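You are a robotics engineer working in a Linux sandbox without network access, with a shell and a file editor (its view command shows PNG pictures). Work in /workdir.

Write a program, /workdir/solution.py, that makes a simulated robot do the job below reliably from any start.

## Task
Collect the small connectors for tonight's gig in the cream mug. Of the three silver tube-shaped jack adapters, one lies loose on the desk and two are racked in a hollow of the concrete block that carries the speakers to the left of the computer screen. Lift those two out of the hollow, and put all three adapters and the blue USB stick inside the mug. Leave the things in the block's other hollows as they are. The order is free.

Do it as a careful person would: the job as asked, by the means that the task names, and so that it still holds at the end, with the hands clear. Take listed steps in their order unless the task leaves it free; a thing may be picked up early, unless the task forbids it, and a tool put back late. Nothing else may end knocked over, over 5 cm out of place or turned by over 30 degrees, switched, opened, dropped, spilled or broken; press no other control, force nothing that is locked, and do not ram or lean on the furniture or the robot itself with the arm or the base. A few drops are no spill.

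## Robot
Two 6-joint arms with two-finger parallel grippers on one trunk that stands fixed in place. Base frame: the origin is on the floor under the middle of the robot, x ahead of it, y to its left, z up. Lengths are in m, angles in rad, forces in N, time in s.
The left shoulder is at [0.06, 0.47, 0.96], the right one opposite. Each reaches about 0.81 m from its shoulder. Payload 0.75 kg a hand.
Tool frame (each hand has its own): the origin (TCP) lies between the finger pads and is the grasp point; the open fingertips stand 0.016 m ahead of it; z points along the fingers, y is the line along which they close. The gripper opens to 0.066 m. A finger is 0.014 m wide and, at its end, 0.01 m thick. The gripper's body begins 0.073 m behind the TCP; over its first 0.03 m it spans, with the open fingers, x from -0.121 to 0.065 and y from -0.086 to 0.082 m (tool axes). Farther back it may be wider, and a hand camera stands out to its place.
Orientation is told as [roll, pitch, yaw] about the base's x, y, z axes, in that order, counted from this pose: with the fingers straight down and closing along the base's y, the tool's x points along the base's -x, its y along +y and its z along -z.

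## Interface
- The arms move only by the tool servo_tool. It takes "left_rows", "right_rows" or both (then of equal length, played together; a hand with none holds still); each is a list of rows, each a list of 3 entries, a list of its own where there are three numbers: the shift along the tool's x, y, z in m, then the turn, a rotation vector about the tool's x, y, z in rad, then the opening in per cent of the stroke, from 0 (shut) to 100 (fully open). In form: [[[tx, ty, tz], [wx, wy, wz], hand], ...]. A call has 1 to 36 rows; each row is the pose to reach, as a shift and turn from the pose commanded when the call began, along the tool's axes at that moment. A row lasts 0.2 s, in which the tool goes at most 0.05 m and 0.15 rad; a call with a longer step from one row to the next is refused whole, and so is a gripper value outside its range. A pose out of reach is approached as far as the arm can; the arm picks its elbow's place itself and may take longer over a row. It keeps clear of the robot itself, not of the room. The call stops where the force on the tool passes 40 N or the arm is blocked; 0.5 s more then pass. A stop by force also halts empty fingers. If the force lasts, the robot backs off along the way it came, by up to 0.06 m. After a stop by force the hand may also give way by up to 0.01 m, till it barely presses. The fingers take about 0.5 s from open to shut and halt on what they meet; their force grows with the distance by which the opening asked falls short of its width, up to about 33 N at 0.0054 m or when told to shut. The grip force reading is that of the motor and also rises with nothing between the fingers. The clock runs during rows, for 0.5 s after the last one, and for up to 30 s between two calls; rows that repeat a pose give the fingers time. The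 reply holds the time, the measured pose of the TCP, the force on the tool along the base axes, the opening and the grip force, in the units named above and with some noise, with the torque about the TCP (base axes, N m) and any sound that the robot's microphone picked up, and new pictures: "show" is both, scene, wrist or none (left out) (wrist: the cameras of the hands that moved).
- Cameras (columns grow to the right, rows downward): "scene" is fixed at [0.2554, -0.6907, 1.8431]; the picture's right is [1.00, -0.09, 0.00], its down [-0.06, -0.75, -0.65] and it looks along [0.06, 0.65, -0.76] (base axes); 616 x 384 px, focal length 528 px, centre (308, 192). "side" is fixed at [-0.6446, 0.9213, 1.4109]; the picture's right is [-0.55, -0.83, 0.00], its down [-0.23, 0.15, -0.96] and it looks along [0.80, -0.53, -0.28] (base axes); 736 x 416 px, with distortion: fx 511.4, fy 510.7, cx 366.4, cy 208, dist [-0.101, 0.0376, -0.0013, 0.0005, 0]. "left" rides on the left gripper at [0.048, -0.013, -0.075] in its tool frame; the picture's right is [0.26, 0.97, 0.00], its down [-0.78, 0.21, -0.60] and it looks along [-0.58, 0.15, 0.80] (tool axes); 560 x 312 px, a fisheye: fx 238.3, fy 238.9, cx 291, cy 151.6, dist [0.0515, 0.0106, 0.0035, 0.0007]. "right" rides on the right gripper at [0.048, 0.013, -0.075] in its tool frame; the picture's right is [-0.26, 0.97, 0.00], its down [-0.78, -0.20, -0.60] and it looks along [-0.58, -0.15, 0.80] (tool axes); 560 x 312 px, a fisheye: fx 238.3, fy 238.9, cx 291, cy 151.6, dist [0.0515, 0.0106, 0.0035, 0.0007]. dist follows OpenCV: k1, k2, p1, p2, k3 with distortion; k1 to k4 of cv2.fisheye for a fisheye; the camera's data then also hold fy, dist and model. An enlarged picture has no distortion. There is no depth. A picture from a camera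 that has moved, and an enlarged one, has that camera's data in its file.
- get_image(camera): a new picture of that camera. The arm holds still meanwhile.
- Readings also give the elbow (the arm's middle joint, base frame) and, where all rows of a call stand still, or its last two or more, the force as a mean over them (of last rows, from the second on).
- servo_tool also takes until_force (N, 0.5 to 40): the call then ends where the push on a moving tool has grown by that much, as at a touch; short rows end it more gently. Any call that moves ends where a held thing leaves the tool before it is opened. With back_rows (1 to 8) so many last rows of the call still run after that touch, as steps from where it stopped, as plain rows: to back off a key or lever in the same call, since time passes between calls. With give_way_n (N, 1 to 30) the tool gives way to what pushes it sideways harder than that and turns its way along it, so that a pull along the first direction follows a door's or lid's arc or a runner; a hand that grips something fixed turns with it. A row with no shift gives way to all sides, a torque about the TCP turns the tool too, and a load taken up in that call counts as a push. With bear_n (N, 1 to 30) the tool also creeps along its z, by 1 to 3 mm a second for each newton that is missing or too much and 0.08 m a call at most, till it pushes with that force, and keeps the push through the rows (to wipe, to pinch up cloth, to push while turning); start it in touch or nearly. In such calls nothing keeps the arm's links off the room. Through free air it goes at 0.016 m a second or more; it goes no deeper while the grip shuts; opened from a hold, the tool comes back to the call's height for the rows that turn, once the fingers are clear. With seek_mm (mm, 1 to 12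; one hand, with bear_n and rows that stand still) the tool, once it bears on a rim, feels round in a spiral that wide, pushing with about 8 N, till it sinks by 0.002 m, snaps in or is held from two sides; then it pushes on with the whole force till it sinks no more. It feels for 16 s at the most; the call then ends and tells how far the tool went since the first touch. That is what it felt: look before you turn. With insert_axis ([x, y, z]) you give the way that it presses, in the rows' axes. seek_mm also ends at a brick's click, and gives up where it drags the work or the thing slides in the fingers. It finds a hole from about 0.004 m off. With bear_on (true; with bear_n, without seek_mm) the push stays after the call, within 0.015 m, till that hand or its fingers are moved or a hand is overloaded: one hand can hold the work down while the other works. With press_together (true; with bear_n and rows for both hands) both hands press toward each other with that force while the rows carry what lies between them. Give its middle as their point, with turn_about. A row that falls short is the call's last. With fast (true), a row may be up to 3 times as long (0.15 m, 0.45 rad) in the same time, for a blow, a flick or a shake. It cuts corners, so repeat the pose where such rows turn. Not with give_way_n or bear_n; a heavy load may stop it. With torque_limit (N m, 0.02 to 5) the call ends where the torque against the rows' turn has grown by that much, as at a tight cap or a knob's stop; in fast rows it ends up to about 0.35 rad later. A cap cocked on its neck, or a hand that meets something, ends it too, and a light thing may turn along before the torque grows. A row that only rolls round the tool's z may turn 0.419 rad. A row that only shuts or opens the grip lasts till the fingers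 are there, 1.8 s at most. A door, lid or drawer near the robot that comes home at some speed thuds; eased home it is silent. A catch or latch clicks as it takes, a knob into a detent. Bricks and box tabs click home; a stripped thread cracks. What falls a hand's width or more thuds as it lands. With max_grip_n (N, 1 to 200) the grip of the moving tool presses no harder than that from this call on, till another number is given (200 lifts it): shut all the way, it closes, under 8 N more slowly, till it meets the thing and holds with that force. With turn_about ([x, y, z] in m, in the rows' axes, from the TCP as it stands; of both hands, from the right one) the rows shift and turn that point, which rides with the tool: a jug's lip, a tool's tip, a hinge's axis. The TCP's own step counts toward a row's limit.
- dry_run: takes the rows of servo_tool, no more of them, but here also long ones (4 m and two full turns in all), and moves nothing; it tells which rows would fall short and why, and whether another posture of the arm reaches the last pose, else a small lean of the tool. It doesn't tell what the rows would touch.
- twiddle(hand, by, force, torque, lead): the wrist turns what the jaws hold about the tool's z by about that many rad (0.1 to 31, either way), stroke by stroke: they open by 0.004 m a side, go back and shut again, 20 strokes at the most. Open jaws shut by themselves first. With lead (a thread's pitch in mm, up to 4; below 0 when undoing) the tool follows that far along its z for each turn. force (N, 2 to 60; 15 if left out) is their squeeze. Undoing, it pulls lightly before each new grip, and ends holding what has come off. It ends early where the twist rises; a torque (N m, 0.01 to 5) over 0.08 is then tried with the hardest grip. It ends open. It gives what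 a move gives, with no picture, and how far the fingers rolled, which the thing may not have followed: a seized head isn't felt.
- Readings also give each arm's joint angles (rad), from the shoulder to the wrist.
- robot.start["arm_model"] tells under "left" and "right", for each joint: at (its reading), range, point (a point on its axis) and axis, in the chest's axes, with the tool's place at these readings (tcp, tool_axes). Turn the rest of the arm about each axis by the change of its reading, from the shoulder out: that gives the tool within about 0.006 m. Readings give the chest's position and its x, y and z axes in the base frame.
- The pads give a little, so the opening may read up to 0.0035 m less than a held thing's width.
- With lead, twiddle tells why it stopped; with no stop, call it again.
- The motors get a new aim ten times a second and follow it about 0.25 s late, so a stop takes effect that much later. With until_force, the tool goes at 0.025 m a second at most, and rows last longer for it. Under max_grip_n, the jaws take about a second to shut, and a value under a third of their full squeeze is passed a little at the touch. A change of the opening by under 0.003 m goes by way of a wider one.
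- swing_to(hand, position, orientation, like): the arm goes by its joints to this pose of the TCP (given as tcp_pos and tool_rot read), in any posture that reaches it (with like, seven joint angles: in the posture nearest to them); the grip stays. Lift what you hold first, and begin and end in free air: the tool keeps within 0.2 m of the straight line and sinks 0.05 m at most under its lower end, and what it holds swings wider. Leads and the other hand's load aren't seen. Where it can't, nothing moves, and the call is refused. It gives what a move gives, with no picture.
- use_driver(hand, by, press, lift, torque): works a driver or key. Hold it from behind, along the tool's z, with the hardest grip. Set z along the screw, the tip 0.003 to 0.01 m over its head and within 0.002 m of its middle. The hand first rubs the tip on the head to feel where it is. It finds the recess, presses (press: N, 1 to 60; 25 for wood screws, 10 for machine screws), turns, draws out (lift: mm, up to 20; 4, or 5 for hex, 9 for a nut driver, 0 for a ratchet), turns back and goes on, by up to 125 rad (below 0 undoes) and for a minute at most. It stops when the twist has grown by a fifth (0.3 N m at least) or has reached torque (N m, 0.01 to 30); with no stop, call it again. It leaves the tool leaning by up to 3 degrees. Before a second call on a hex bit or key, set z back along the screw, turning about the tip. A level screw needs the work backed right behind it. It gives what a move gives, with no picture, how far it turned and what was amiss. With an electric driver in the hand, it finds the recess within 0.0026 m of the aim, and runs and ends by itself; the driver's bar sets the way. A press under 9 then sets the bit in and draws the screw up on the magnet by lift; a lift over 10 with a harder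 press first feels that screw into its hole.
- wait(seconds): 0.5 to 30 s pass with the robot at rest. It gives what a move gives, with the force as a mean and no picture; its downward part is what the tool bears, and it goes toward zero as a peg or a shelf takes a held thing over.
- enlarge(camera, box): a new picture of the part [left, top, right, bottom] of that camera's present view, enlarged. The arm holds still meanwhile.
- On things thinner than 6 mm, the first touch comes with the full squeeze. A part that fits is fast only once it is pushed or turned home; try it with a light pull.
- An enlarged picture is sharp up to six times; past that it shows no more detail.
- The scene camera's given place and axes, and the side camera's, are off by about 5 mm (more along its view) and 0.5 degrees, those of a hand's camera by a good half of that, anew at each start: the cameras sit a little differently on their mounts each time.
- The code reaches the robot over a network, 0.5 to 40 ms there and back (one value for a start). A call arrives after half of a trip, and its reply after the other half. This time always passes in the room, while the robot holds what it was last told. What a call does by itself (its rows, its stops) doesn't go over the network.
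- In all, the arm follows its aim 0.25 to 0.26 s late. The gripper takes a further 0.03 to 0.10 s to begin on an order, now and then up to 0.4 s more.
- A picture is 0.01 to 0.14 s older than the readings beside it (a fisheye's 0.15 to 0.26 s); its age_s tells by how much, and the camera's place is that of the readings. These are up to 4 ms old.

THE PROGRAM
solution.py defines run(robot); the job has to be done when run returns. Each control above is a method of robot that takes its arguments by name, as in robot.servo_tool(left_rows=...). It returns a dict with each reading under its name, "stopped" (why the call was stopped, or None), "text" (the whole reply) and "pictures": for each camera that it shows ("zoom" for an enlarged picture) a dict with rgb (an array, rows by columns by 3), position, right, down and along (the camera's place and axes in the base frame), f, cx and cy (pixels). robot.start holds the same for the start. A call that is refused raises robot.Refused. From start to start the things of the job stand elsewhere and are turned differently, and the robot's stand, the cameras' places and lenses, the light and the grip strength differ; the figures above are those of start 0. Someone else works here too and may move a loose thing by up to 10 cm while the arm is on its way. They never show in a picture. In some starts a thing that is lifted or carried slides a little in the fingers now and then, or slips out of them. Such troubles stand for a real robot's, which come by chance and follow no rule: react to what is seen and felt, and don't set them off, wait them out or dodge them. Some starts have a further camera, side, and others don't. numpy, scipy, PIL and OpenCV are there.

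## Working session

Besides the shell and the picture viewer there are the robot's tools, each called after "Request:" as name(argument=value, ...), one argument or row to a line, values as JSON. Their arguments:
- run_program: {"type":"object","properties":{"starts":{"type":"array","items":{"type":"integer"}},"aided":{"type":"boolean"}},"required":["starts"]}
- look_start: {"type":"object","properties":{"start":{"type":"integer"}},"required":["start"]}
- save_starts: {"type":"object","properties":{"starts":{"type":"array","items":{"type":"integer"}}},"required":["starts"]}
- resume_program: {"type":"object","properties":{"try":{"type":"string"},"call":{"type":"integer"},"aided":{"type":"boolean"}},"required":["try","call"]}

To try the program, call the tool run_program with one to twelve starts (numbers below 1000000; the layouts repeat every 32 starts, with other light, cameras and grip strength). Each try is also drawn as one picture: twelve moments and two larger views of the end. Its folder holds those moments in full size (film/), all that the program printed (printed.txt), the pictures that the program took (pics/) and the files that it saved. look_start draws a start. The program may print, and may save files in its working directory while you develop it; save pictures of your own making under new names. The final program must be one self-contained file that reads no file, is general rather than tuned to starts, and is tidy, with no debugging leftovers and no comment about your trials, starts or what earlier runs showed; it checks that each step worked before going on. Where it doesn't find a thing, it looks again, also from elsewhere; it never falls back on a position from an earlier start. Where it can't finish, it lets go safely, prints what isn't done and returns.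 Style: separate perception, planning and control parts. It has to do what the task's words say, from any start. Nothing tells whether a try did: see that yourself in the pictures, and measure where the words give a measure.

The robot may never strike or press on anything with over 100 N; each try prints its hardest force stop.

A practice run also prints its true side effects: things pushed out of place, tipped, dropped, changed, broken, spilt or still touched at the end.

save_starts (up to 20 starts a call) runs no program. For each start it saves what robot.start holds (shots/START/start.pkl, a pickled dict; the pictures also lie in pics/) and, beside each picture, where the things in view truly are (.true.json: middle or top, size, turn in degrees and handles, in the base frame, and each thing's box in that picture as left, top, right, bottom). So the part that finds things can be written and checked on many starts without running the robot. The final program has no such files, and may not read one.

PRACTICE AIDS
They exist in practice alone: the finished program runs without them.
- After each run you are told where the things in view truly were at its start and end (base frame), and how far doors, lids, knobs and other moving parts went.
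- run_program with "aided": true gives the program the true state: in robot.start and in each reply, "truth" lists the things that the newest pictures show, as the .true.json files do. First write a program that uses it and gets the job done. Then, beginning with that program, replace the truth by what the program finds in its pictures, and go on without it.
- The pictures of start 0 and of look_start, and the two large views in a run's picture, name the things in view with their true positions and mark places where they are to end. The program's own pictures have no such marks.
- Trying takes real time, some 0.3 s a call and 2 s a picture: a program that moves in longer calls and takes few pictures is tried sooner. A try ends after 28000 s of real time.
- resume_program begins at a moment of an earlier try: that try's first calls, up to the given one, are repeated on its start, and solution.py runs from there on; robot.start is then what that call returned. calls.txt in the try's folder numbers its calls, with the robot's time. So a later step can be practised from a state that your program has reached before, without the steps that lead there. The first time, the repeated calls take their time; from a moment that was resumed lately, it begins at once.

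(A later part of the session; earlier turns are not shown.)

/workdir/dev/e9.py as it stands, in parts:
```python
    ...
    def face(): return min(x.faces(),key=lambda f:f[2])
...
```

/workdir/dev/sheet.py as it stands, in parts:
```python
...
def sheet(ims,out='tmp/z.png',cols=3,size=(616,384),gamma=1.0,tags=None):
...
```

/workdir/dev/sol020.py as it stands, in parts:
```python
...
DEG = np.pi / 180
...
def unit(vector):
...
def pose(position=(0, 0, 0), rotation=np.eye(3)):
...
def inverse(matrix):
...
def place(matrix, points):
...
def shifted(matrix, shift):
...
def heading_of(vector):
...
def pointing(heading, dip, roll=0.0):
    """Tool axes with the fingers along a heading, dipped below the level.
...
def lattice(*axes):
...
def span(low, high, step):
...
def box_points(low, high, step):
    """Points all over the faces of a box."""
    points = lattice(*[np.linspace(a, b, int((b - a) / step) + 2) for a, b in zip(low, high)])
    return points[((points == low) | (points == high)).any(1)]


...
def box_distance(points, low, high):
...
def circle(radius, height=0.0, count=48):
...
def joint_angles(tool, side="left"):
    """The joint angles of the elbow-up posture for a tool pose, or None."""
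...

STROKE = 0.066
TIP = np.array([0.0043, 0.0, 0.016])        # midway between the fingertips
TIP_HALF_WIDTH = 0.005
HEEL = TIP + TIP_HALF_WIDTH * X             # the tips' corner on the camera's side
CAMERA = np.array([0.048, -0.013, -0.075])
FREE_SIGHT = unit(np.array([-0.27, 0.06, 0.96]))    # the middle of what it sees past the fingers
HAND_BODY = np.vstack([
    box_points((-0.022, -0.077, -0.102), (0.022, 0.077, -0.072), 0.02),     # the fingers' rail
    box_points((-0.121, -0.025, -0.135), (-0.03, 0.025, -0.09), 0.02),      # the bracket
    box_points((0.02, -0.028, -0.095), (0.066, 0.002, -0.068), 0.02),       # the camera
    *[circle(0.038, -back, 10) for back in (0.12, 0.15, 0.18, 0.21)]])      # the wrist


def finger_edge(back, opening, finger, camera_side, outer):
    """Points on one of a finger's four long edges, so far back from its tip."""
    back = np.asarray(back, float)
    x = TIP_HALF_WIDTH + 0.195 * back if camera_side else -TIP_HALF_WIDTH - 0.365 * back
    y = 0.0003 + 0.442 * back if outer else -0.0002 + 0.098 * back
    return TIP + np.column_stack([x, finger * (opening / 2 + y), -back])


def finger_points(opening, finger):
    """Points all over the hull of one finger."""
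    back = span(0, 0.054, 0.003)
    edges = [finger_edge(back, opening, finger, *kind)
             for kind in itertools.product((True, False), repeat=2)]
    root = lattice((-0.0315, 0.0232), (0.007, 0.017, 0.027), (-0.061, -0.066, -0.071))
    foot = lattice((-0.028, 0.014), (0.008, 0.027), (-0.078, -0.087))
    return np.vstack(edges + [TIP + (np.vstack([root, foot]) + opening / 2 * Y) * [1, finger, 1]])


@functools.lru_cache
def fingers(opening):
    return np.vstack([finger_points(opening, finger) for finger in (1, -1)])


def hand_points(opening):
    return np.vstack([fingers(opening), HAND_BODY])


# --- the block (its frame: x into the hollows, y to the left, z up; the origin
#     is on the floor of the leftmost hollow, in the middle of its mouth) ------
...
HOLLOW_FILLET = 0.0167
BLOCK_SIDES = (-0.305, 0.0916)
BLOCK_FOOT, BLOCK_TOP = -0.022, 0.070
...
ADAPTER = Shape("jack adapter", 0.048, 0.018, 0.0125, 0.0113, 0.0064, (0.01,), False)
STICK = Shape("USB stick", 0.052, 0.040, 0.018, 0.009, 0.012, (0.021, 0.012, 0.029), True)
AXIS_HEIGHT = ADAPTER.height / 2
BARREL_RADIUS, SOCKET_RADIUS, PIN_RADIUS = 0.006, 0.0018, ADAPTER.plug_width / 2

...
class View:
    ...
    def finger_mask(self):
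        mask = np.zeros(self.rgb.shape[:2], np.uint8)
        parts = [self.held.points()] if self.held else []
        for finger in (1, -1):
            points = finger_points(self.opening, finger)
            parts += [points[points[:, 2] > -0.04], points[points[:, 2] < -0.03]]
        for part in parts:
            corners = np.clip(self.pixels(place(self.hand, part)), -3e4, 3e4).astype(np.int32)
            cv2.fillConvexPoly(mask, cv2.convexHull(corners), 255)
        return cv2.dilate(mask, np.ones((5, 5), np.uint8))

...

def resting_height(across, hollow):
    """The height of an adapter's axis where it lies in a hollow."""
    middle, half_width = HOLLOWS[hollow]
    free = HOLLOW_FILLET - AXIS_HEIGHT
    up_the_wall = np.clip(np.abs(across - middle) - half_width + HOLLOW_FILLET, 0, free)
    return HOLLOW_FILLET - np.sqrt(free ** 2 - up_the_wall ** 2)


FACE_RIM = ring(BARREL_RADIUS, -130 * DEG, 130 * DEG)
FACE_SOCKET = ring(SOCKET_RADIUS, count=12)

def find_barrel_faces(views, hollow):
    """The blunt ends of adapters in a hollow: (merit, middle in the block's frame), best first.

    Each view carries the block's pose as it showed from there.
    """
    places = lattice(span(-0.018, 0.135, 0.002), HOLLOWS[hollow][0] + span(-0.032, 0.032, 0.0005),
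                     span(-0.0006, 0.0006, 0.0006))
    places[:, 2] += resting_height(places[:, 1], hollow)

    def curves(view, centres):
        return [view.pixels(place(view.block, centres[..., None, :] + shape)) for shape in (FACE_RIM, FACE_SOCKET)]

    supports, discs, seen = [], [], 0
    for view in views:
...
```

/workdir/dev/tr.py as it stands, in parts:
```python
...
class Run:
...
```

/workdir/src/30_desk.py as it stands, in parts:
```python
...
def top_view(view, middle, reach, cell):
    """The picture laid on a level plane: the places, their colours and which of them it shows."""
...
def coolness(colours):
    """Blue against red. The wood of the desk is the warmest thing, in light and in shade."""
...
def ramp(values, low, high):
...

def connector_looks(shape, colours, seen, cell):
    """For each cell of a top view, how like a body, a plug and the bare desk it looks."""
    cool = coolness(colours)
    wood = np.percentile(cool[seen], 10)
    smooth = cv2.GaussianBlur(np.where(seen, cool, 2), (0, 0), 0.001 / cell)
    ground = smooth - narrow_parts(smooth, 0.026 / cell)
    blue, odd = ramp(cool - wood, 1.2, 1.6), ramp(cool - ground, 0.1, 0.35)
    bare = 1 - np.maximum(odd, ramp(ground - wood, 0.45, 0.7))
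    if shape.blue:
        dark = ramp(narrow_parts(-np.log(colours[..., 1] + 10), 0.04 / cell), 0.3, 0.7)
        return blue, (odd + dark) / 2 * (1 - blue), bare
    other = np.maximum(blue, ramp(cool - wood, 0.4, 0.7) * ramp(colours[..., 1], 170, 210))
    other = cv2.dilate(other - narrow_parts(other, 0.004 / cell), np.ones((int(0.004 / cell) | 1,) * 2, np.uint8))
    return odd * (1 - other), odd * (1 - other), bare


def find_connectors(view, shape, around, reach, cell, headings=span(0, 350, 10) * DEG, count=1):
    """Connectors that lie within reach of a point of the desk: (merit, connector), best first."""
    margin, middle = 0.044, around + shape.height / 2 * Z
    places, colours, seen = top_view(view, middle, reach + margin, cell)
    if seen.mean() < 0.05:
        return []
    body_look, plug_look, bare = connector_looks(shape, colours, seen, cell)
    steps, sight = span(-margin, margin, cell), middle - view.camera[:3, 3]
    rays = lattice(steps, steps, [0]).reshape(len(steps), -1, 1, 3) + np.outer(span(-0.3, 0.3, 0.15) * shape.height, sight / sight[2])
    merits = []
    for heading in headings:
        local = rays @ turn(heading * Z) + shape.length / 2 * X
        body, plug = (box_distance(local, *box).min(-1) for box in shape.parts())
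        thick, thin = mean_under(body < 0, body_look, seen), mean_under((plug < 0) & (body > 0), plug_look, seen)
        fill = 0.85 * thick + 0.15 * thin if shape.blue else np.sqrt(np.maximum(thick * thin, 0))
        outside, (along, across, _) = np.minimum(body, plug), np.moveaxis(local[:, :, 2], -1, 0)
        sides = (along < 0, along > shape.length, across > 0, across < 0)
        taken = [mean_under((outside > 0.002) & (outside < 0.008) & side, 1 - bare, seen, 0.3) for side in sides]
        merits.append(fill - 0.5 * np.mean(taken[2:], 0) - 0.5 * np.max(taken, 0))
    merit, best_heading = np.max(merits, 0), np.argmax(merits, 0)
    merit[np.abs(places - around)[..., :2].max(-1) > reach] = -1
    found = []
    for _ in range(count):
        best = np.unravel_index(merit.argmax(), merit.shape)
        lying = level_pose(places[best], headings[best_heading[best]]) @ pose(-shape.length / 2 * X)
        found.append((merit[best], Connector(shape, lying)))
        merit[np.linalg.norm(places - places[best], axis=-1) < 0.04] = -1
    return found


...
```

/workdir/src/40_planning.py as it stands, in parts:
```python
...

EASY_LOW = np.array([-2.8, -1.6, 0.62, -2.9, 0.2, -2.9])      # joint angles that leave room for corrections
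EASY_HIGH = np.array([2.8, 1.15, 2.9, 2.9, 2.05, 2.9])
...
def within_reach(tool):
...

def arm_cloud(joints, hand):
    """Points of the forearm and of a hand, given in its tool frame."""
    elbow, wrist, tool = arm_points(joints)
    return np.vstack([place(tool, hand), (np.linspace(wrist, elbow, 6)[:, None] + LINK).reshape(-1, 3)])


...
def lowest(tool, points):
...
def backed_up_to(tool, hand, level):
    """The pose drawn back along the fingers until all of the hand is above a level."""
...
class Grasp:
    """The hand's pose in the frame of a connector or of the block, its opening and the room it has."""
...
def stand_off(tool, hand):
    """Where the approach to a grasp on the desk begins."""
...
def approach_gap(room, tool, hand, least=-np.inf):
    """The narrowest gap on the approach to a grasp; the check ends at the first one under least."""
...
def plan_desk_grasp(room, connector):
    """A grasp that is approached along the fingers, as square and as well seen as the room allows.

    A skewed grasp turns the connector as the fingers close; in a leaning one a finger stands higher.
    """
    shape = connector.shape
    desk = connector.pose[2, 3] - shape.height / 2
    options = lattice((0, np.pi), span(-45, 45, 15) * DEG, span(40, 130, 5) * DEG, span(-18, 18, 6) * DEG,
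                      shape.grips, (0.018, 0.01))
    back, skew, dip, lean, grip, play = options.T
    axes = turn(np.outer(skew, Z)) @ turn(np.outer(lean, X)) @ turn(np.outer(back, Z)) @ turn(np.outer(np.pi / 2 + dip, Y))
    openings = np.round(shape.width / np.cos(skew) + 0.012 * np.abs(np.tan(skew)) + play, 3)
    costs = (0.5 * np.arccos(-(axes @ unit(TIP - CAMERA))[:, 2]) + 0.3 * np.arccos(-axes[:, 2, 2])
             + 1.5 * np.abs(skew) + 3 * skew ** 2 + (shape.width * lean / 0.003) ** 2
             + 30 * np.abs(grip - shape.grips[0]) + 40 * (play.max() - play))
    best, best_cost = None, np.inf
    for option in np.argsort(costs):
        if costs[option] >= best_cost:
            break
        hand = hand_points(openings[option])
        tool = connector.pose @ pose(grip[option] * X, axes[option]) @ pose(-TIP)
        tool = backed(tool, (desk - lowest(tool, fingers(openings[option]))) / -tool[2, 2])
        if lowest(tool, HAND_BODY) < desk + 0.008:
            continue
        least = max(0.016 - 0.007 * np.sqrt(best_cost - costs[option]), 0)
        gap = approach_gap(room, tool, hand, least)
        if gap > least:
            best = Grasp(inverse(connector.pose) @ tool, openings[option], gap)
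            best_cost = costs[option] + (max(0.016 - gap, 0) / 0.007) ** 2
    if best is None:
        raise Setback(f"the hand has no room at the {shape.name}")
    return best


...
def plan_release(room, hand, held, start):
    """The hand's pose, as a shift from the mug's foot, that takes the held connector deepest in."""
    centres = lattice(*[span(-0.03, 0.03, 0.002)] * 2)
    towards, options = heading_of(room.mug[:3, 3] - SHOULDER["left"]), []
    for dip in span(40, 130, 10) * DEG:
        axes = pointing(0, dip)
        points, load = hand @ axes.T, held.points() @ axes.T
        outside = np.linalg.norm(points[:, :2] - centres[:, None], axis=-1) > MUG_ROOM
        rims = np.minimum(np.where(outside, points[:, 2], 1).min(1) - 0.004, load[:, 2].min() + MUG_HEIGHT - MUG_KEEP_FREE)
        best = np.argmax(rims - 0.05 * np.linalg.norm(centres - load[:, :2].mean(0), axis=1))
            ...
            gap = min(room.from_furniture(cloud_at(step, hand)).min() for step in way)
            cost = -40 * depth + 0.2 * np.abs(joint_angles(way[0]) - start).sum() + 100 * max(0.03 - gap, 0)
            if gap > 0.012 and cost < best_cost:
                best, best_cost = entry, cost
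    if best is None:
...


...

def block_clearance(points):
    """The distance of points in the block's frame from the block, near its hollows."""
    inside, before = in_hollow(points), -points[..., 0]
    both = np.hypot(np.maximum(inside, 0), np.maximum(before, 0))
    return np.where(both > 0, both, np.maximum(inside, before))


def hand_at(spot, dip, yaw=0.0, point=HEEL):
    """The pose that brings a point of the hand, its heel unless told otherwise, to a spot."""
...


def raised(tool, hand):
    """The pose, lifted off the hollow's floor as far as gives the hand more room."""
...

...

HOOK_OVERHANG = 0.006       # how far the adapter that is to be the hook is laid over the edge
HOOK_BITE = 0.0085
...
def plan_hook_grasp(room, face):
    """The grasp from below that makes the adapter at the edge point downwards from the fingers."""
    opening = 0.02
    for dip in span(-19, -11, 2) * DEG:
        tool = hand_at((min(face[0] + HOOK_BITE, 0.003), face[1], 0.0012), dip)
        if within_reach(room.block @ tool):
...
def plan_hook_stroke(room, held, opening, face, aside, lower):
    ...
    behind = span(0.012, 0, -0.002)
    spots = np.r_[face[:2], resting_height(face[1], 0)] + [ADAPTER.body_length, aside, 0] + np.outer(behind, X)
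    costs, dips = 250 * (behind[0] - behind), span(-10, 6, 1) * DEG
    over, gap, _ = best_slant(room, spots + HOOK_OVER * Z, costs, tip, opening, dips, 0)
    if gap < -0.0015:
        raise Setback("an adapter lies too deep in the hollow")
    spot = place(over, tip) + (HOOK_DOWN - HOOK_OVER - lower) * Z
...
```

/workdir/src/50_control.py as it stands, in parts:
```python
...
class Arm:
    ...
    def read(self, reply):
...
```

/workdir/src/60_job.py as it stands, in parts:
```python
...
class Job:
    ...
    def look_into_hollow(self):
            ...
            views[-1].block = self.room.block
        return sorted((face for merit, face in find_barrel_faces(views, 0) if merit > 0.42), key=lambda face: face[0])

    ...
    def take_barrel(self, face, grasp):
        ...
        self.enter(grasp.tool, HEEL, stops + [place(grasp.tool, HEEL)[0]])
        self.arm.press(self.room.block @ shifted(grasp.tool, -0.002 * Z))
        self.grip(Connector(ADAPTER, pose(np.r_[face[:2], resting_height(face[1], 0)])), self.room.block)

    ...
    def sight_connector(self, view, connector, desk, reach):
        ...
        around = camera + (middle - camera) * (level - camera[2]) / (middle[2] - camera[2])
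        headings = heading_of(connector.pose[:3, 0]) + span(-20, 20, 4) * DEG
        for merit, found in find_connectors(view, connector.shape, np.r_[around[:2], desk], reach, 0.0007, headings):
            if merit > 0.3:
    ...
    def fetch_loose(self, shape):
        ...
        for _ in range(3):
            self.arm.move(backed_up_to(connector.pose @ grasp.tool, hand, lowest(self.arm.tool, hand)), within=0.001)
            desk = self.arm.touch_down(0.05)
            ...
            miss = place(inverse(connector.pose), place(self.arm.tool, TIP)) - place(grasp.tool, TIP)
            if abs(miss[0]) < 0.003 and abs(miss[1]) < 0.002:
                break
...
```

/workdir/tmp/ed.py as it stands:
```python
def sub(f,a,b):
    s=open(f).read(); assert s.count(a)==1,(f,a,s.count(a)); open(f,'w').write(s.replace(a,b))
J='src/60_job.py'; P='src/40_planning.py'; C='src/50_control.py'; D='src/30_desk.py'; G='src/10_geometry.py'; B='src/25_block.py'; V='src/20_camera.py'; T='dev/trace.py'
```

View /workdir/tmp/z.png

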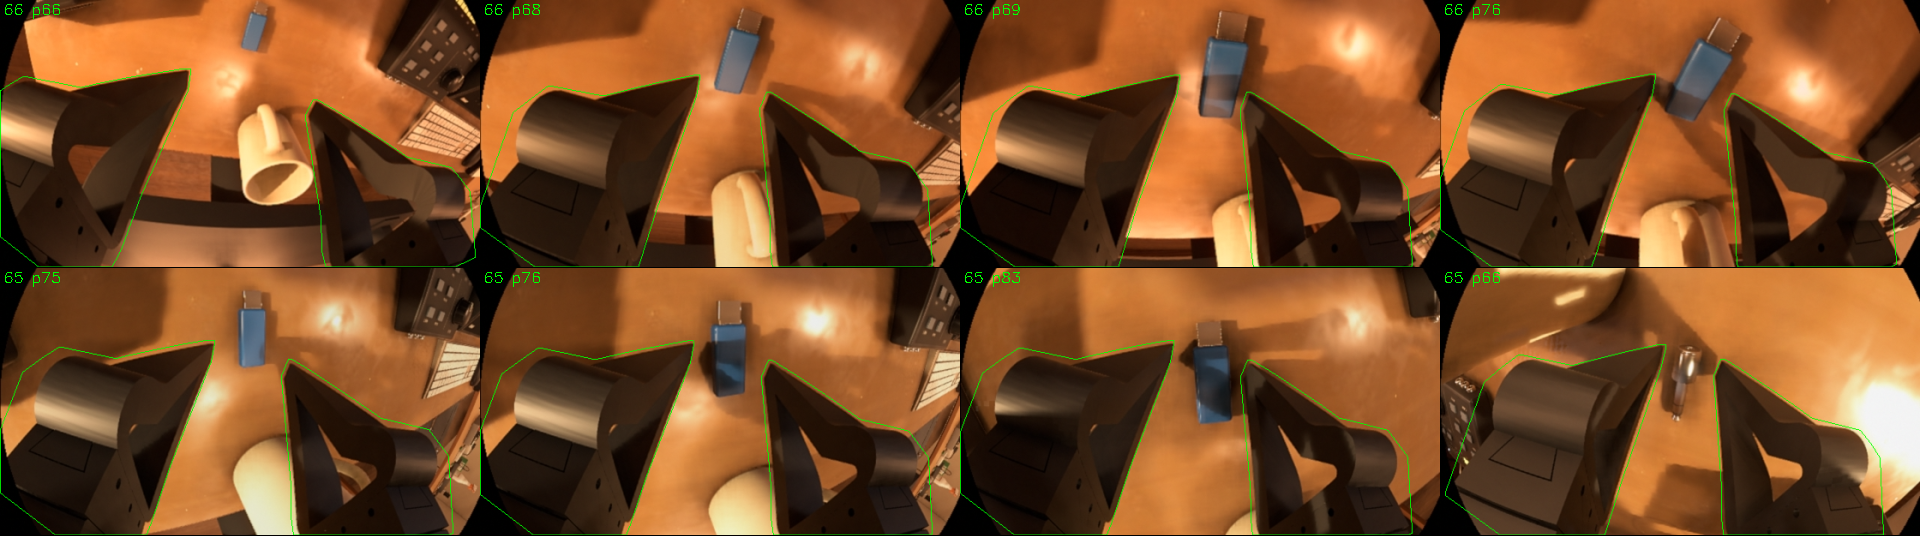

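```bash
cd /workdir; cat > tmp/a.py <<'E'
exec(open('/workdir/dev/tr.py').read())
ims=[]
for n,idx in (('021_start66',((64,(545.8,125.8,808.7)),(66,(549.7,125.5,808.7)),(68,(546.9,122,808.7)),(69,(545.3,120.4,804.7)))),('021_start65',((75,(594.7,75.5,808.8)),(76,(595.8,71.3,805.2))))):
    R=Run(n)
    for i,m in idx:
        v=R[i]; m=np.array(m)/1e3
        pl,col,seen=top_view(v,m,.056,.0007); cool=coolness(col); wood=np.percentile(cool[seen],10)
        b=(abs(pl[...,0]-m[0]+.006)<.017)&(abs(pl[...,1]-m[1])<.006)
        print(n,i,'wood %.2f'%wood,'body',np.percentile(cool[b]-wood,[5,25,50,75,95]).round(2),'wood90 %.2f'%(np.percentile(cool[seen&~b],60)-wood))
        L=connector_looks(STICK,col,seen,.0007)
        ims+= [col.astype(np.uint8),(np.dstack(L)*255).astype(np.uint8)]
sheet(ims,cols=6,size=(240,240))
E
python3 tmp/a.py
```

```text
021_start66 64 wood -1.43 body [1.77 1.82 1.84 1.85 1.86] wood90 0.09
021_start66 66 wood -1.40 body [1.46 1.5  1.55 1.59 1.62] wood90 0.11
021_start66 68 wood -1.42 body [1.32 1.36 1.44 1.57 1.69] wood90 0.12
021_start66 69 wood -1.43 body [0.95 1.03 1.2  1.6  1.78] wood90 0.12
021_start65 75 wood -1.22 body [1.45 1.55 1.6  1.65 1.7 ] wood90 0.14
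021_start65 76 wood -1.22 body [1.16 1.33 1.42 1.65 1.79] wood90 0.20
```

View /workdir/tmp/z.png

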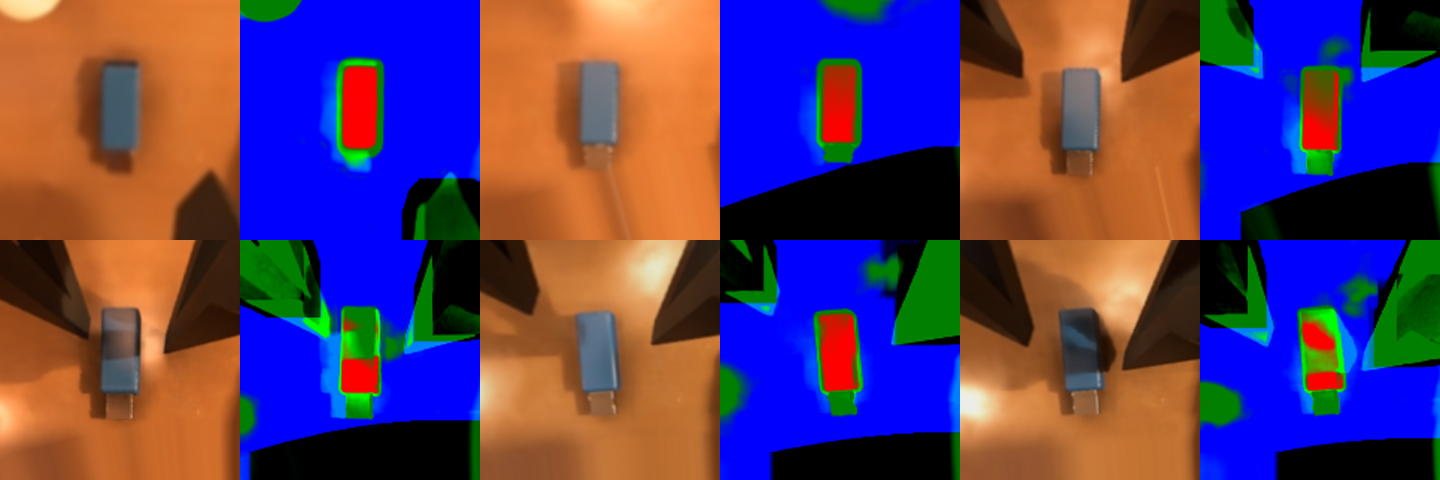

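```bash
cd /workdir; cp -r src tmp/src_c5a; python3 - <<'E'
exec(open('tmp/ed.py').read())
import re
def between(f,a,b,new):
    s=open(f).read(); i=s.index(a); j=s.index(b,i); open(f,'w').write(s[:i]+new+s[j:])
# geometry
sub(G,'''    """Points all over the faces of a box."""
    points = lattice(*[np.linspace(a, b, int((b - a) / step) + 2) for a, b in zip(low, high)])
''','''    """Points all over the faces of a box; step is one length, or one for each axis."""
    counts = (np.subtract(high, low) / step).astype(int) + 2
    points = lattice(*map(np.linspace, low, high, counts))
''')
between(G,'STROKE = 0.066','# --- the block (its frame','''STROKE = 0.066
TIP = np.array([0.0, 0.0, 0.016])           # midway between the fingertips
HEEL = TIP + 0.007 * X                      # the tips' edge on the camera's side
CAMERA = np.array([0.048, -0.013, -0.075])
FREE_SIGHT = unit(np.array([-0.27, 0.06, 0.96]))    # the middle of what it sees past the fingers
HAND_BODY = np.vstack([
    box_points((-0.022, -0.082, -0.103), (0.022, 0.082, -0.073), 0.02),     # the fingers' rail
    box_points((-0.121, -0.025, -0.135), (-0.03, 0.025, -0.09), 0.02),      # the bracket
    box_points((0.02, -0.028, -0.095), (0.066, 0.002, -0.068), 0.02),       # the camera
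    *[circle(0.038, -back, 10) for back in (0.12, 0.15, 0.18, 0.21)]])      # the wrist
FINGER = np.vstack([        # the room that a finger needs, with y counted from its inner face
    box_points((-0.007, 0, -0.016), (0.007, 0.01, 0.016), (0.02, 0.03, 0.003)),
    box_points((-0.0083, 0, -0.021), (0.0083, 0.0163, -0.016), (0.02, 0.03, 0.003)),
    box_points((-0.0183, 0, -0.042), (0.0156, 0.0242, -0.021), (0.02, 0.03, 0.003)),
    box_points((-0.028, 0, -0.073), (0.027, 0.028, -0.042), (0.02, 0.03, 0.016))])


def fingers(opening):
    return np.vstack([(FINGER + opening / 2 * Y) * [1, side, 1] for side in (1, -1)])


def hand_points(opening):
    return np.vstack([fingers(opening), HAND_BODY])


def finger_edge(back, opening, finger, camera_side, outer):
    """Points on one of the four long edges that a finger shows, so far back from its tip."""
    back = np.asarray(back, float)
    x = 0.0093 + 0.195 * back if camera_side else -0.0007 - 0.365 * back
    y = 0.0003 + 0.442 * back if outer else -0.0002 + 0.098 * back
    return TIP + np.column_stack([x, finger * (opening / 2 + y), -back])


def finger_hull(opening, finger):
    """Points round all that a finger hides."""
    back = span(0, 0.054, 0.003)
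    edges = [finger_edge(back, opening, finger, *kind) for kind in itertools.product((True, False), repeat=2)]
    root = lattice((-0.0272, 0.0275), (0.007, 0.017, 0.027), (-0.045, -0.05, -0.055))
    foot = lattice((-0.0237, 0.0183), (0.008, 0.027), (-0.062, -0.071))
    return np.vstack(edges + [(np.vstack([root, foot]) + opening / 2 * Y) * [1, finger, 1]])


''')
sub(V,'finger_points(self.opening, finger)','finger_hull(self.opening, finger)')
sub(G,'''BLOCK_SIDES = (''','''HOLLOW_FLOOR = 0.0008
HOLLOW_ROOM = ((-1, -0.0415, HOLLOW_FLOOR), (1, 0.0415, 0.0486))    # what the leftmost one leaves the fingers
BLOCK_SIDES = (''')
sub(G,'AXIS_HEIGHT = ADAPTER.height / 2\n','AXIS_HEIGHT = HOLLOW_FLOOR + ADAPTER.height / 2      # of an adapter in the hollow\n')
sub(G,'BARREL_RADIUS, SOCKET_RADIUS, PIN_RADIUS = 0.006, 0.0018, ADAPTER.plug_width / 2','BARREL_RADIUS, SOCKET_RADIUS = 0.006, 0.0018')
# block
between(B,'def resting_height','FACE_RIM','')
sub(B,'def find_barrel_faces(views, hollow):','def find_barrel_faces(views):')
sub(B,'adapters in a hollow:','adapters in the hollow:')
between(B,'    places = lattice(span(-0.018','\n    def curves','''    places = lattice(span(-0.018, 0.135, 0.002), span(-0.035, 0.035, 0.0005), AXIS_HEIGHT + span(-0.0005, 0.0005, 0.0005))
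''')
sub(J,'find_barrel_faces(views, 0)','find_barrel_faces(views)')
# desk looks
sub(D,'def connector_looks(shape, colours, seen, cell):\n    """For each cell of a top view, how like a body, a plug and the bare desk it looks."""',
'''def connector_looks(shape, colours, seen, cell, known):
    """For each cell of a top view, how like a body, a plug and the bare desk it looks.

    Where the stick is known to be, a paler blue will do, since glare washes it out.
    """''')
sub(D,'''    blue, odd = ramp(cool - wood, 1.2, 1.6), ramp(cool - ground, 0.1, 0.35)
''','''    blue = ramp(cool - wood, 0.6, 1.0) if known and shape.blue else ramp(cool - wood, 1.2, 1.6)
    odd = ramp(cool - ground, 0.1, 0.35)
''')
sub(D,'''def find_connectors(view, shape, around, reach, cell, headings=span(0, 350, 10) * DEG, count=1):
    """Connectors that lie within reach of a point of the desk: (merit, connector), best first."""
''','''def find_connectors(view, shape, around, reach, cell, known_heading=None, count=1):
    """Connectors that lie within reach of a point of the desk: (merit, connector), best first."""
    known = known_heading is not None
    headings = known_heading + span(-20, 20, 4) * DEG if known else span(0, 350, 10) * DEG
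''')
sub(D,'connector_looks(shape, colours, seen, cell)\n','connector_looks(shape, colours, seen, cell, known)\n')
sub(J,'''        headings = heading_of(connector.pose[:3, 0]) + span(-20, 20, 4) * DEG
''','''        heading = heading_of(connector.pose[:3, 0])
''')
sub(J,'reach, 0.0007, headings):','reach, 0.0007, heading):')
# planning
sub(P,'''EASY_LOW = np.array([-2.8, -1.6, 0.62,''','''EASY_LOW = np.array([-2.8, -1.6, 0.72,''')
sub(P,'''def arm_cloud(''','''def strain(*tools):
    """A cost for a stretched arm, whose friction reads as a force on the hand."""
    return (max(1.0 - min(joint_angles(tool)[2] for tool in tools), 0) / 0.2) ** 2


def arm_cloud(''')
sub(P,'span(-18, 18, 6) * DEG,','span(-12, 12, 4) * DEG,')
sub(P,'(shape.width * lean / 0.003) ** 2','((shape.width + 0.01) * lean / 0.004) ** 2')
between(P,'        if lowest(tool, HAND_BODY) < desk','    if best is None:','''        ends = tool, stand_off(tool, hand)
        if lowest(tool, HAND_BODY) < desk + 0.008 or not all(map(within_reach, ends)):
            continue
        cost = costs[option] + strain(*ends)
        if cost < best_cost:
            least = max(0.016 - 0.007 * np.sqrt(best_cost - cost), 0)
            gap = approach_gap(room, tool, hand, least)
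            if gap > least:
                best = Grasp(inverse(connector.pose) @ tool, openings[option], gap)
                best_cost = cost + (max(0.016 - gap, 0) / 0.007) ** 2
''')
sub(P,'.min(1) - 0.004, load','.min(1) - 0.008, load')
sub(P,'''            cost = -40 * depth + 0.2 * np.abs(joint_angles(way[0]) - start).sum() + 100 * max(0.03 - gap, 0)
''','''            cost = (-40 * depth + 0.2 * np.abs(joint_angles(way[0]) - start).sum()
                    + 100 * max(0.03 - gap, 0) + strain(*way))
''')
between(P,'def block_clearance','def hand_at','''def block_clearance(points):
    """The distance of points in the block's frame from the block, near the adapters' hollow."""
    inside, before = -box_distance(points, *HOLLOW_ROOM), -points[..., 0]
    both = np.hypot(np.maximum(inside, 0), np.maximum(before, 0))
    return np.where(both > 0, both, np.maximum(inside, before))


''')
between(P,'def raised(','HOOK_OVERHANG =','''AMPLE_GAP = 0.003


def raised(tool, hand):
    """The pose, lifted off the hollow's floor as far as the hand has room."""
    lifts = np.outer(span(0.006, 0, -0.001), Z)
    gaps = block_clearance(place(tool, hand) + lifts[:, None]).min(1)
    return shifted(tool, lifts[np.argmax(gaps >= min(gaps.max(), AMPLE_GAP) - 1e-6)])


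def best_slant(room, spots, costs, point, opening, dips, best_dip, play=lambda yaw: 1):
    """Choose a spot for a point of the hand, and a dip and yaw that leave the fingers room.

    play(yaw) is their gap to what lies between them. Gives the pose, the narrowest gap and the cost.
    """
    hand, best = np.vstack([fingers(opening), HAND_BODY[::3]]) - point, (None, -1, np.inf)
    for dip, yaw in lattice(dips, span(-20, 20, 2.5) * DEG):
        tool = room.block @ hand_at(spots[0], dip, yaw, point)
        if within_reach(tool):
            points = hand @ pointing(yaw, dip).T
            near = points[points[:, 0] + spots[:, 0].max() > -2 * AMPLE_GAP]
            gaps = np.minimum(block_clearance(spots[:, None] + near).min(1, initial=1), play(yaw))
            totals = costs + 600 * np.maximum(AMPLE_GAP - gaps, 0) + 1.5 * abs(yaw) + abs(dip - best_dip) + strain(tool) / 2
            if totals.min() < best[2]:
                best = hand_at(spots[totals.argmin()], dip, yaw, point), gaps[totals.argmin()], totals.min()
    return best


def plan_barrel_grasp(room, face, least_bite):
    """The pose from which the fingers sink round the barrel with this face, or None if they cannot get there."""
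    bite, aside = lattice(span(0.012, least_bite, -0.003), span(-0.004, 0.004, 0.001)).T
    spots = np.column_stack([face[0] + bite, face[1] + aside, np.full_like(bite, HOLLOW_FLOOR + AMPLE_GAP)])
    costs = 6000 * (bite.max() - bite) ** 2 + 40 * np.abs(aside)
    options = []
    for opening in (0.024, 0.02, 0.017):
        def play(yaw):
            return (opening - ADAPTER.width) / 2 - np.maximum(np.abs(aside), np.abs(aside - bite * np.tan(yaw)))

        tool, gap, cost = best_slant(room, spots, costs, HEEL, opening, span(0, 24, 3) * DEG, 18 * DEG, play)
        if gap > 0:
            options.append((cost, Grasp(tool, opening, gap)))
    return min(options, key=lambda pair: pair[0], default=(0, None))[1]


''')
sub(P,'np.r_[face[:2], resting_height(face[1], 0)] + [ADAPTER','np.r_[face[:2], AXIS_HEIGHT] + [ADAPTER')
sub(P,'face[1], 0.0012), dip)','face[1], HOLLOW_FLOOR + AMPLE_GAP + 0.001), dip)')
sub(P,'opening = 0.02\n','opening = 0.022\n')
sub(P,'    if gap < -0.0015:\n','    if gap < -0.0005:\n')
sub(J,'pose(np.r_[face[:2], resting_height(face[1], 0)])','pose(np.r_[face[:2], AXIS_HEIGHT])')
sub(J,'shifted(grasp.tool, -0.002 * Z))','shifted(grasp.tool, -AMPLE_GAP * Z))')
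sub(J,'''            if abs(miss[0]) < 0.003 and abs(miss[1]) < 0.002:''','''            if abs(miss[0]) < 0.004 and abs(miss[1]) < 0.0035:''')
sub(J,'''backed_up_to(connector.pose @ grasp.tool, hand, lowest(self.arm.tool, hand)), within=0.001)''','''backed_up_to(connector.pose @ grasp.tool, hand, min(lowest(self.arm.tool, hand), desk + 0.014)), within=0.001)''')
E
cat tmp/d.py
```

```text
exec(open('/workdir/tmp/c.py').read().split("if __name__")[0])
def hd(T):
    z=T[:3,2]; x=T[:3,0]; y=T[:3,1]; h=heading_of(np.cross(y,Z)); f=np.array([np.cos(h),np.sin(h),0])
    return 'h%4.0f d%3.0f l%3.0f'%(h/DEG,np.arctan2(-z[2],z@f)/DEG,np.arcsin(y[2])/DEG)
def scene(n):
    c,m=layout(n); R=Room(trueblock(c)); a=m['yaw']*DEG
    R.mug=level_pose(np.r_[np.array(m['centre'][:2])-.019*np.array([np.cos(a),np.sin(a)]),.8],a); return c,R
if __name__=='__main__':
  for n in map(int,sys.argv[1:]):
    c,R=scene(n); out=[]; t=time.time()
    for sh,p in ((ADAPTER,[.424-.024,.13,.8057]),(STICK,[.496-.026,.07,.8045])):
        k=Connector(sh,pose(c+p))
        try:
            g=plan_desk_grasp(R,k); T=k.pose@g.tool; hand=hand_points(g.opening); S=backed_up_to(T,hand,.925)
            gap=min(R.near_clearance(cloud_at(s,hand)) for s in straight_line(S,T,.02,first=True))
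            held=as_held(k,T); e=plan_release(R,held,sh.width,joint_angles(S)); hand=np.vstack([hand,held.points()]); w=release_way(R.mug,e,hand)
            r=plan_route(R,joint_angles(S),joint_angles(w[0]),hand); tips=np.array([place(tool_pose(j),TIP) for j in r])
            out.append('%s o%2.0f gap%3.0f > %s z%2.0f n%2d x%3.0f|'%(hd(T),g.opening*1e3,gap*1e3,hd(e),place(e,held.middle())[2]*1e3,len(r),(tips[:,0].min()-.295-c[0])*1e3))
        except Setback as s: out.append(str(s))
    try:
        f=np.array([.003,.019,.006]); g=plan_barrel_grasp(R,f,.006); held=as_held(Connector(ADAPTER,pose(f)),g.tool)
        e=plan_release(R,held,.012,joint_angles(R.block@hand_at([-.1,0,.02],.3)))
        out.append('%s > %s z%2.0f'%(hd(g.tool),hd(e),place(e,held.middle())[2]*1e3))
        out.append(hd(plan_hook_grasp(R,[-.006,0,.006]).tool))
    except Setback as s: out.append(str(s))
    v=plan_view(R,R.spot(-.15,-.19))
    print(n,*out,'v',hd(v) if v is not None else None,'%.0fs'%(time.time()-t))
```

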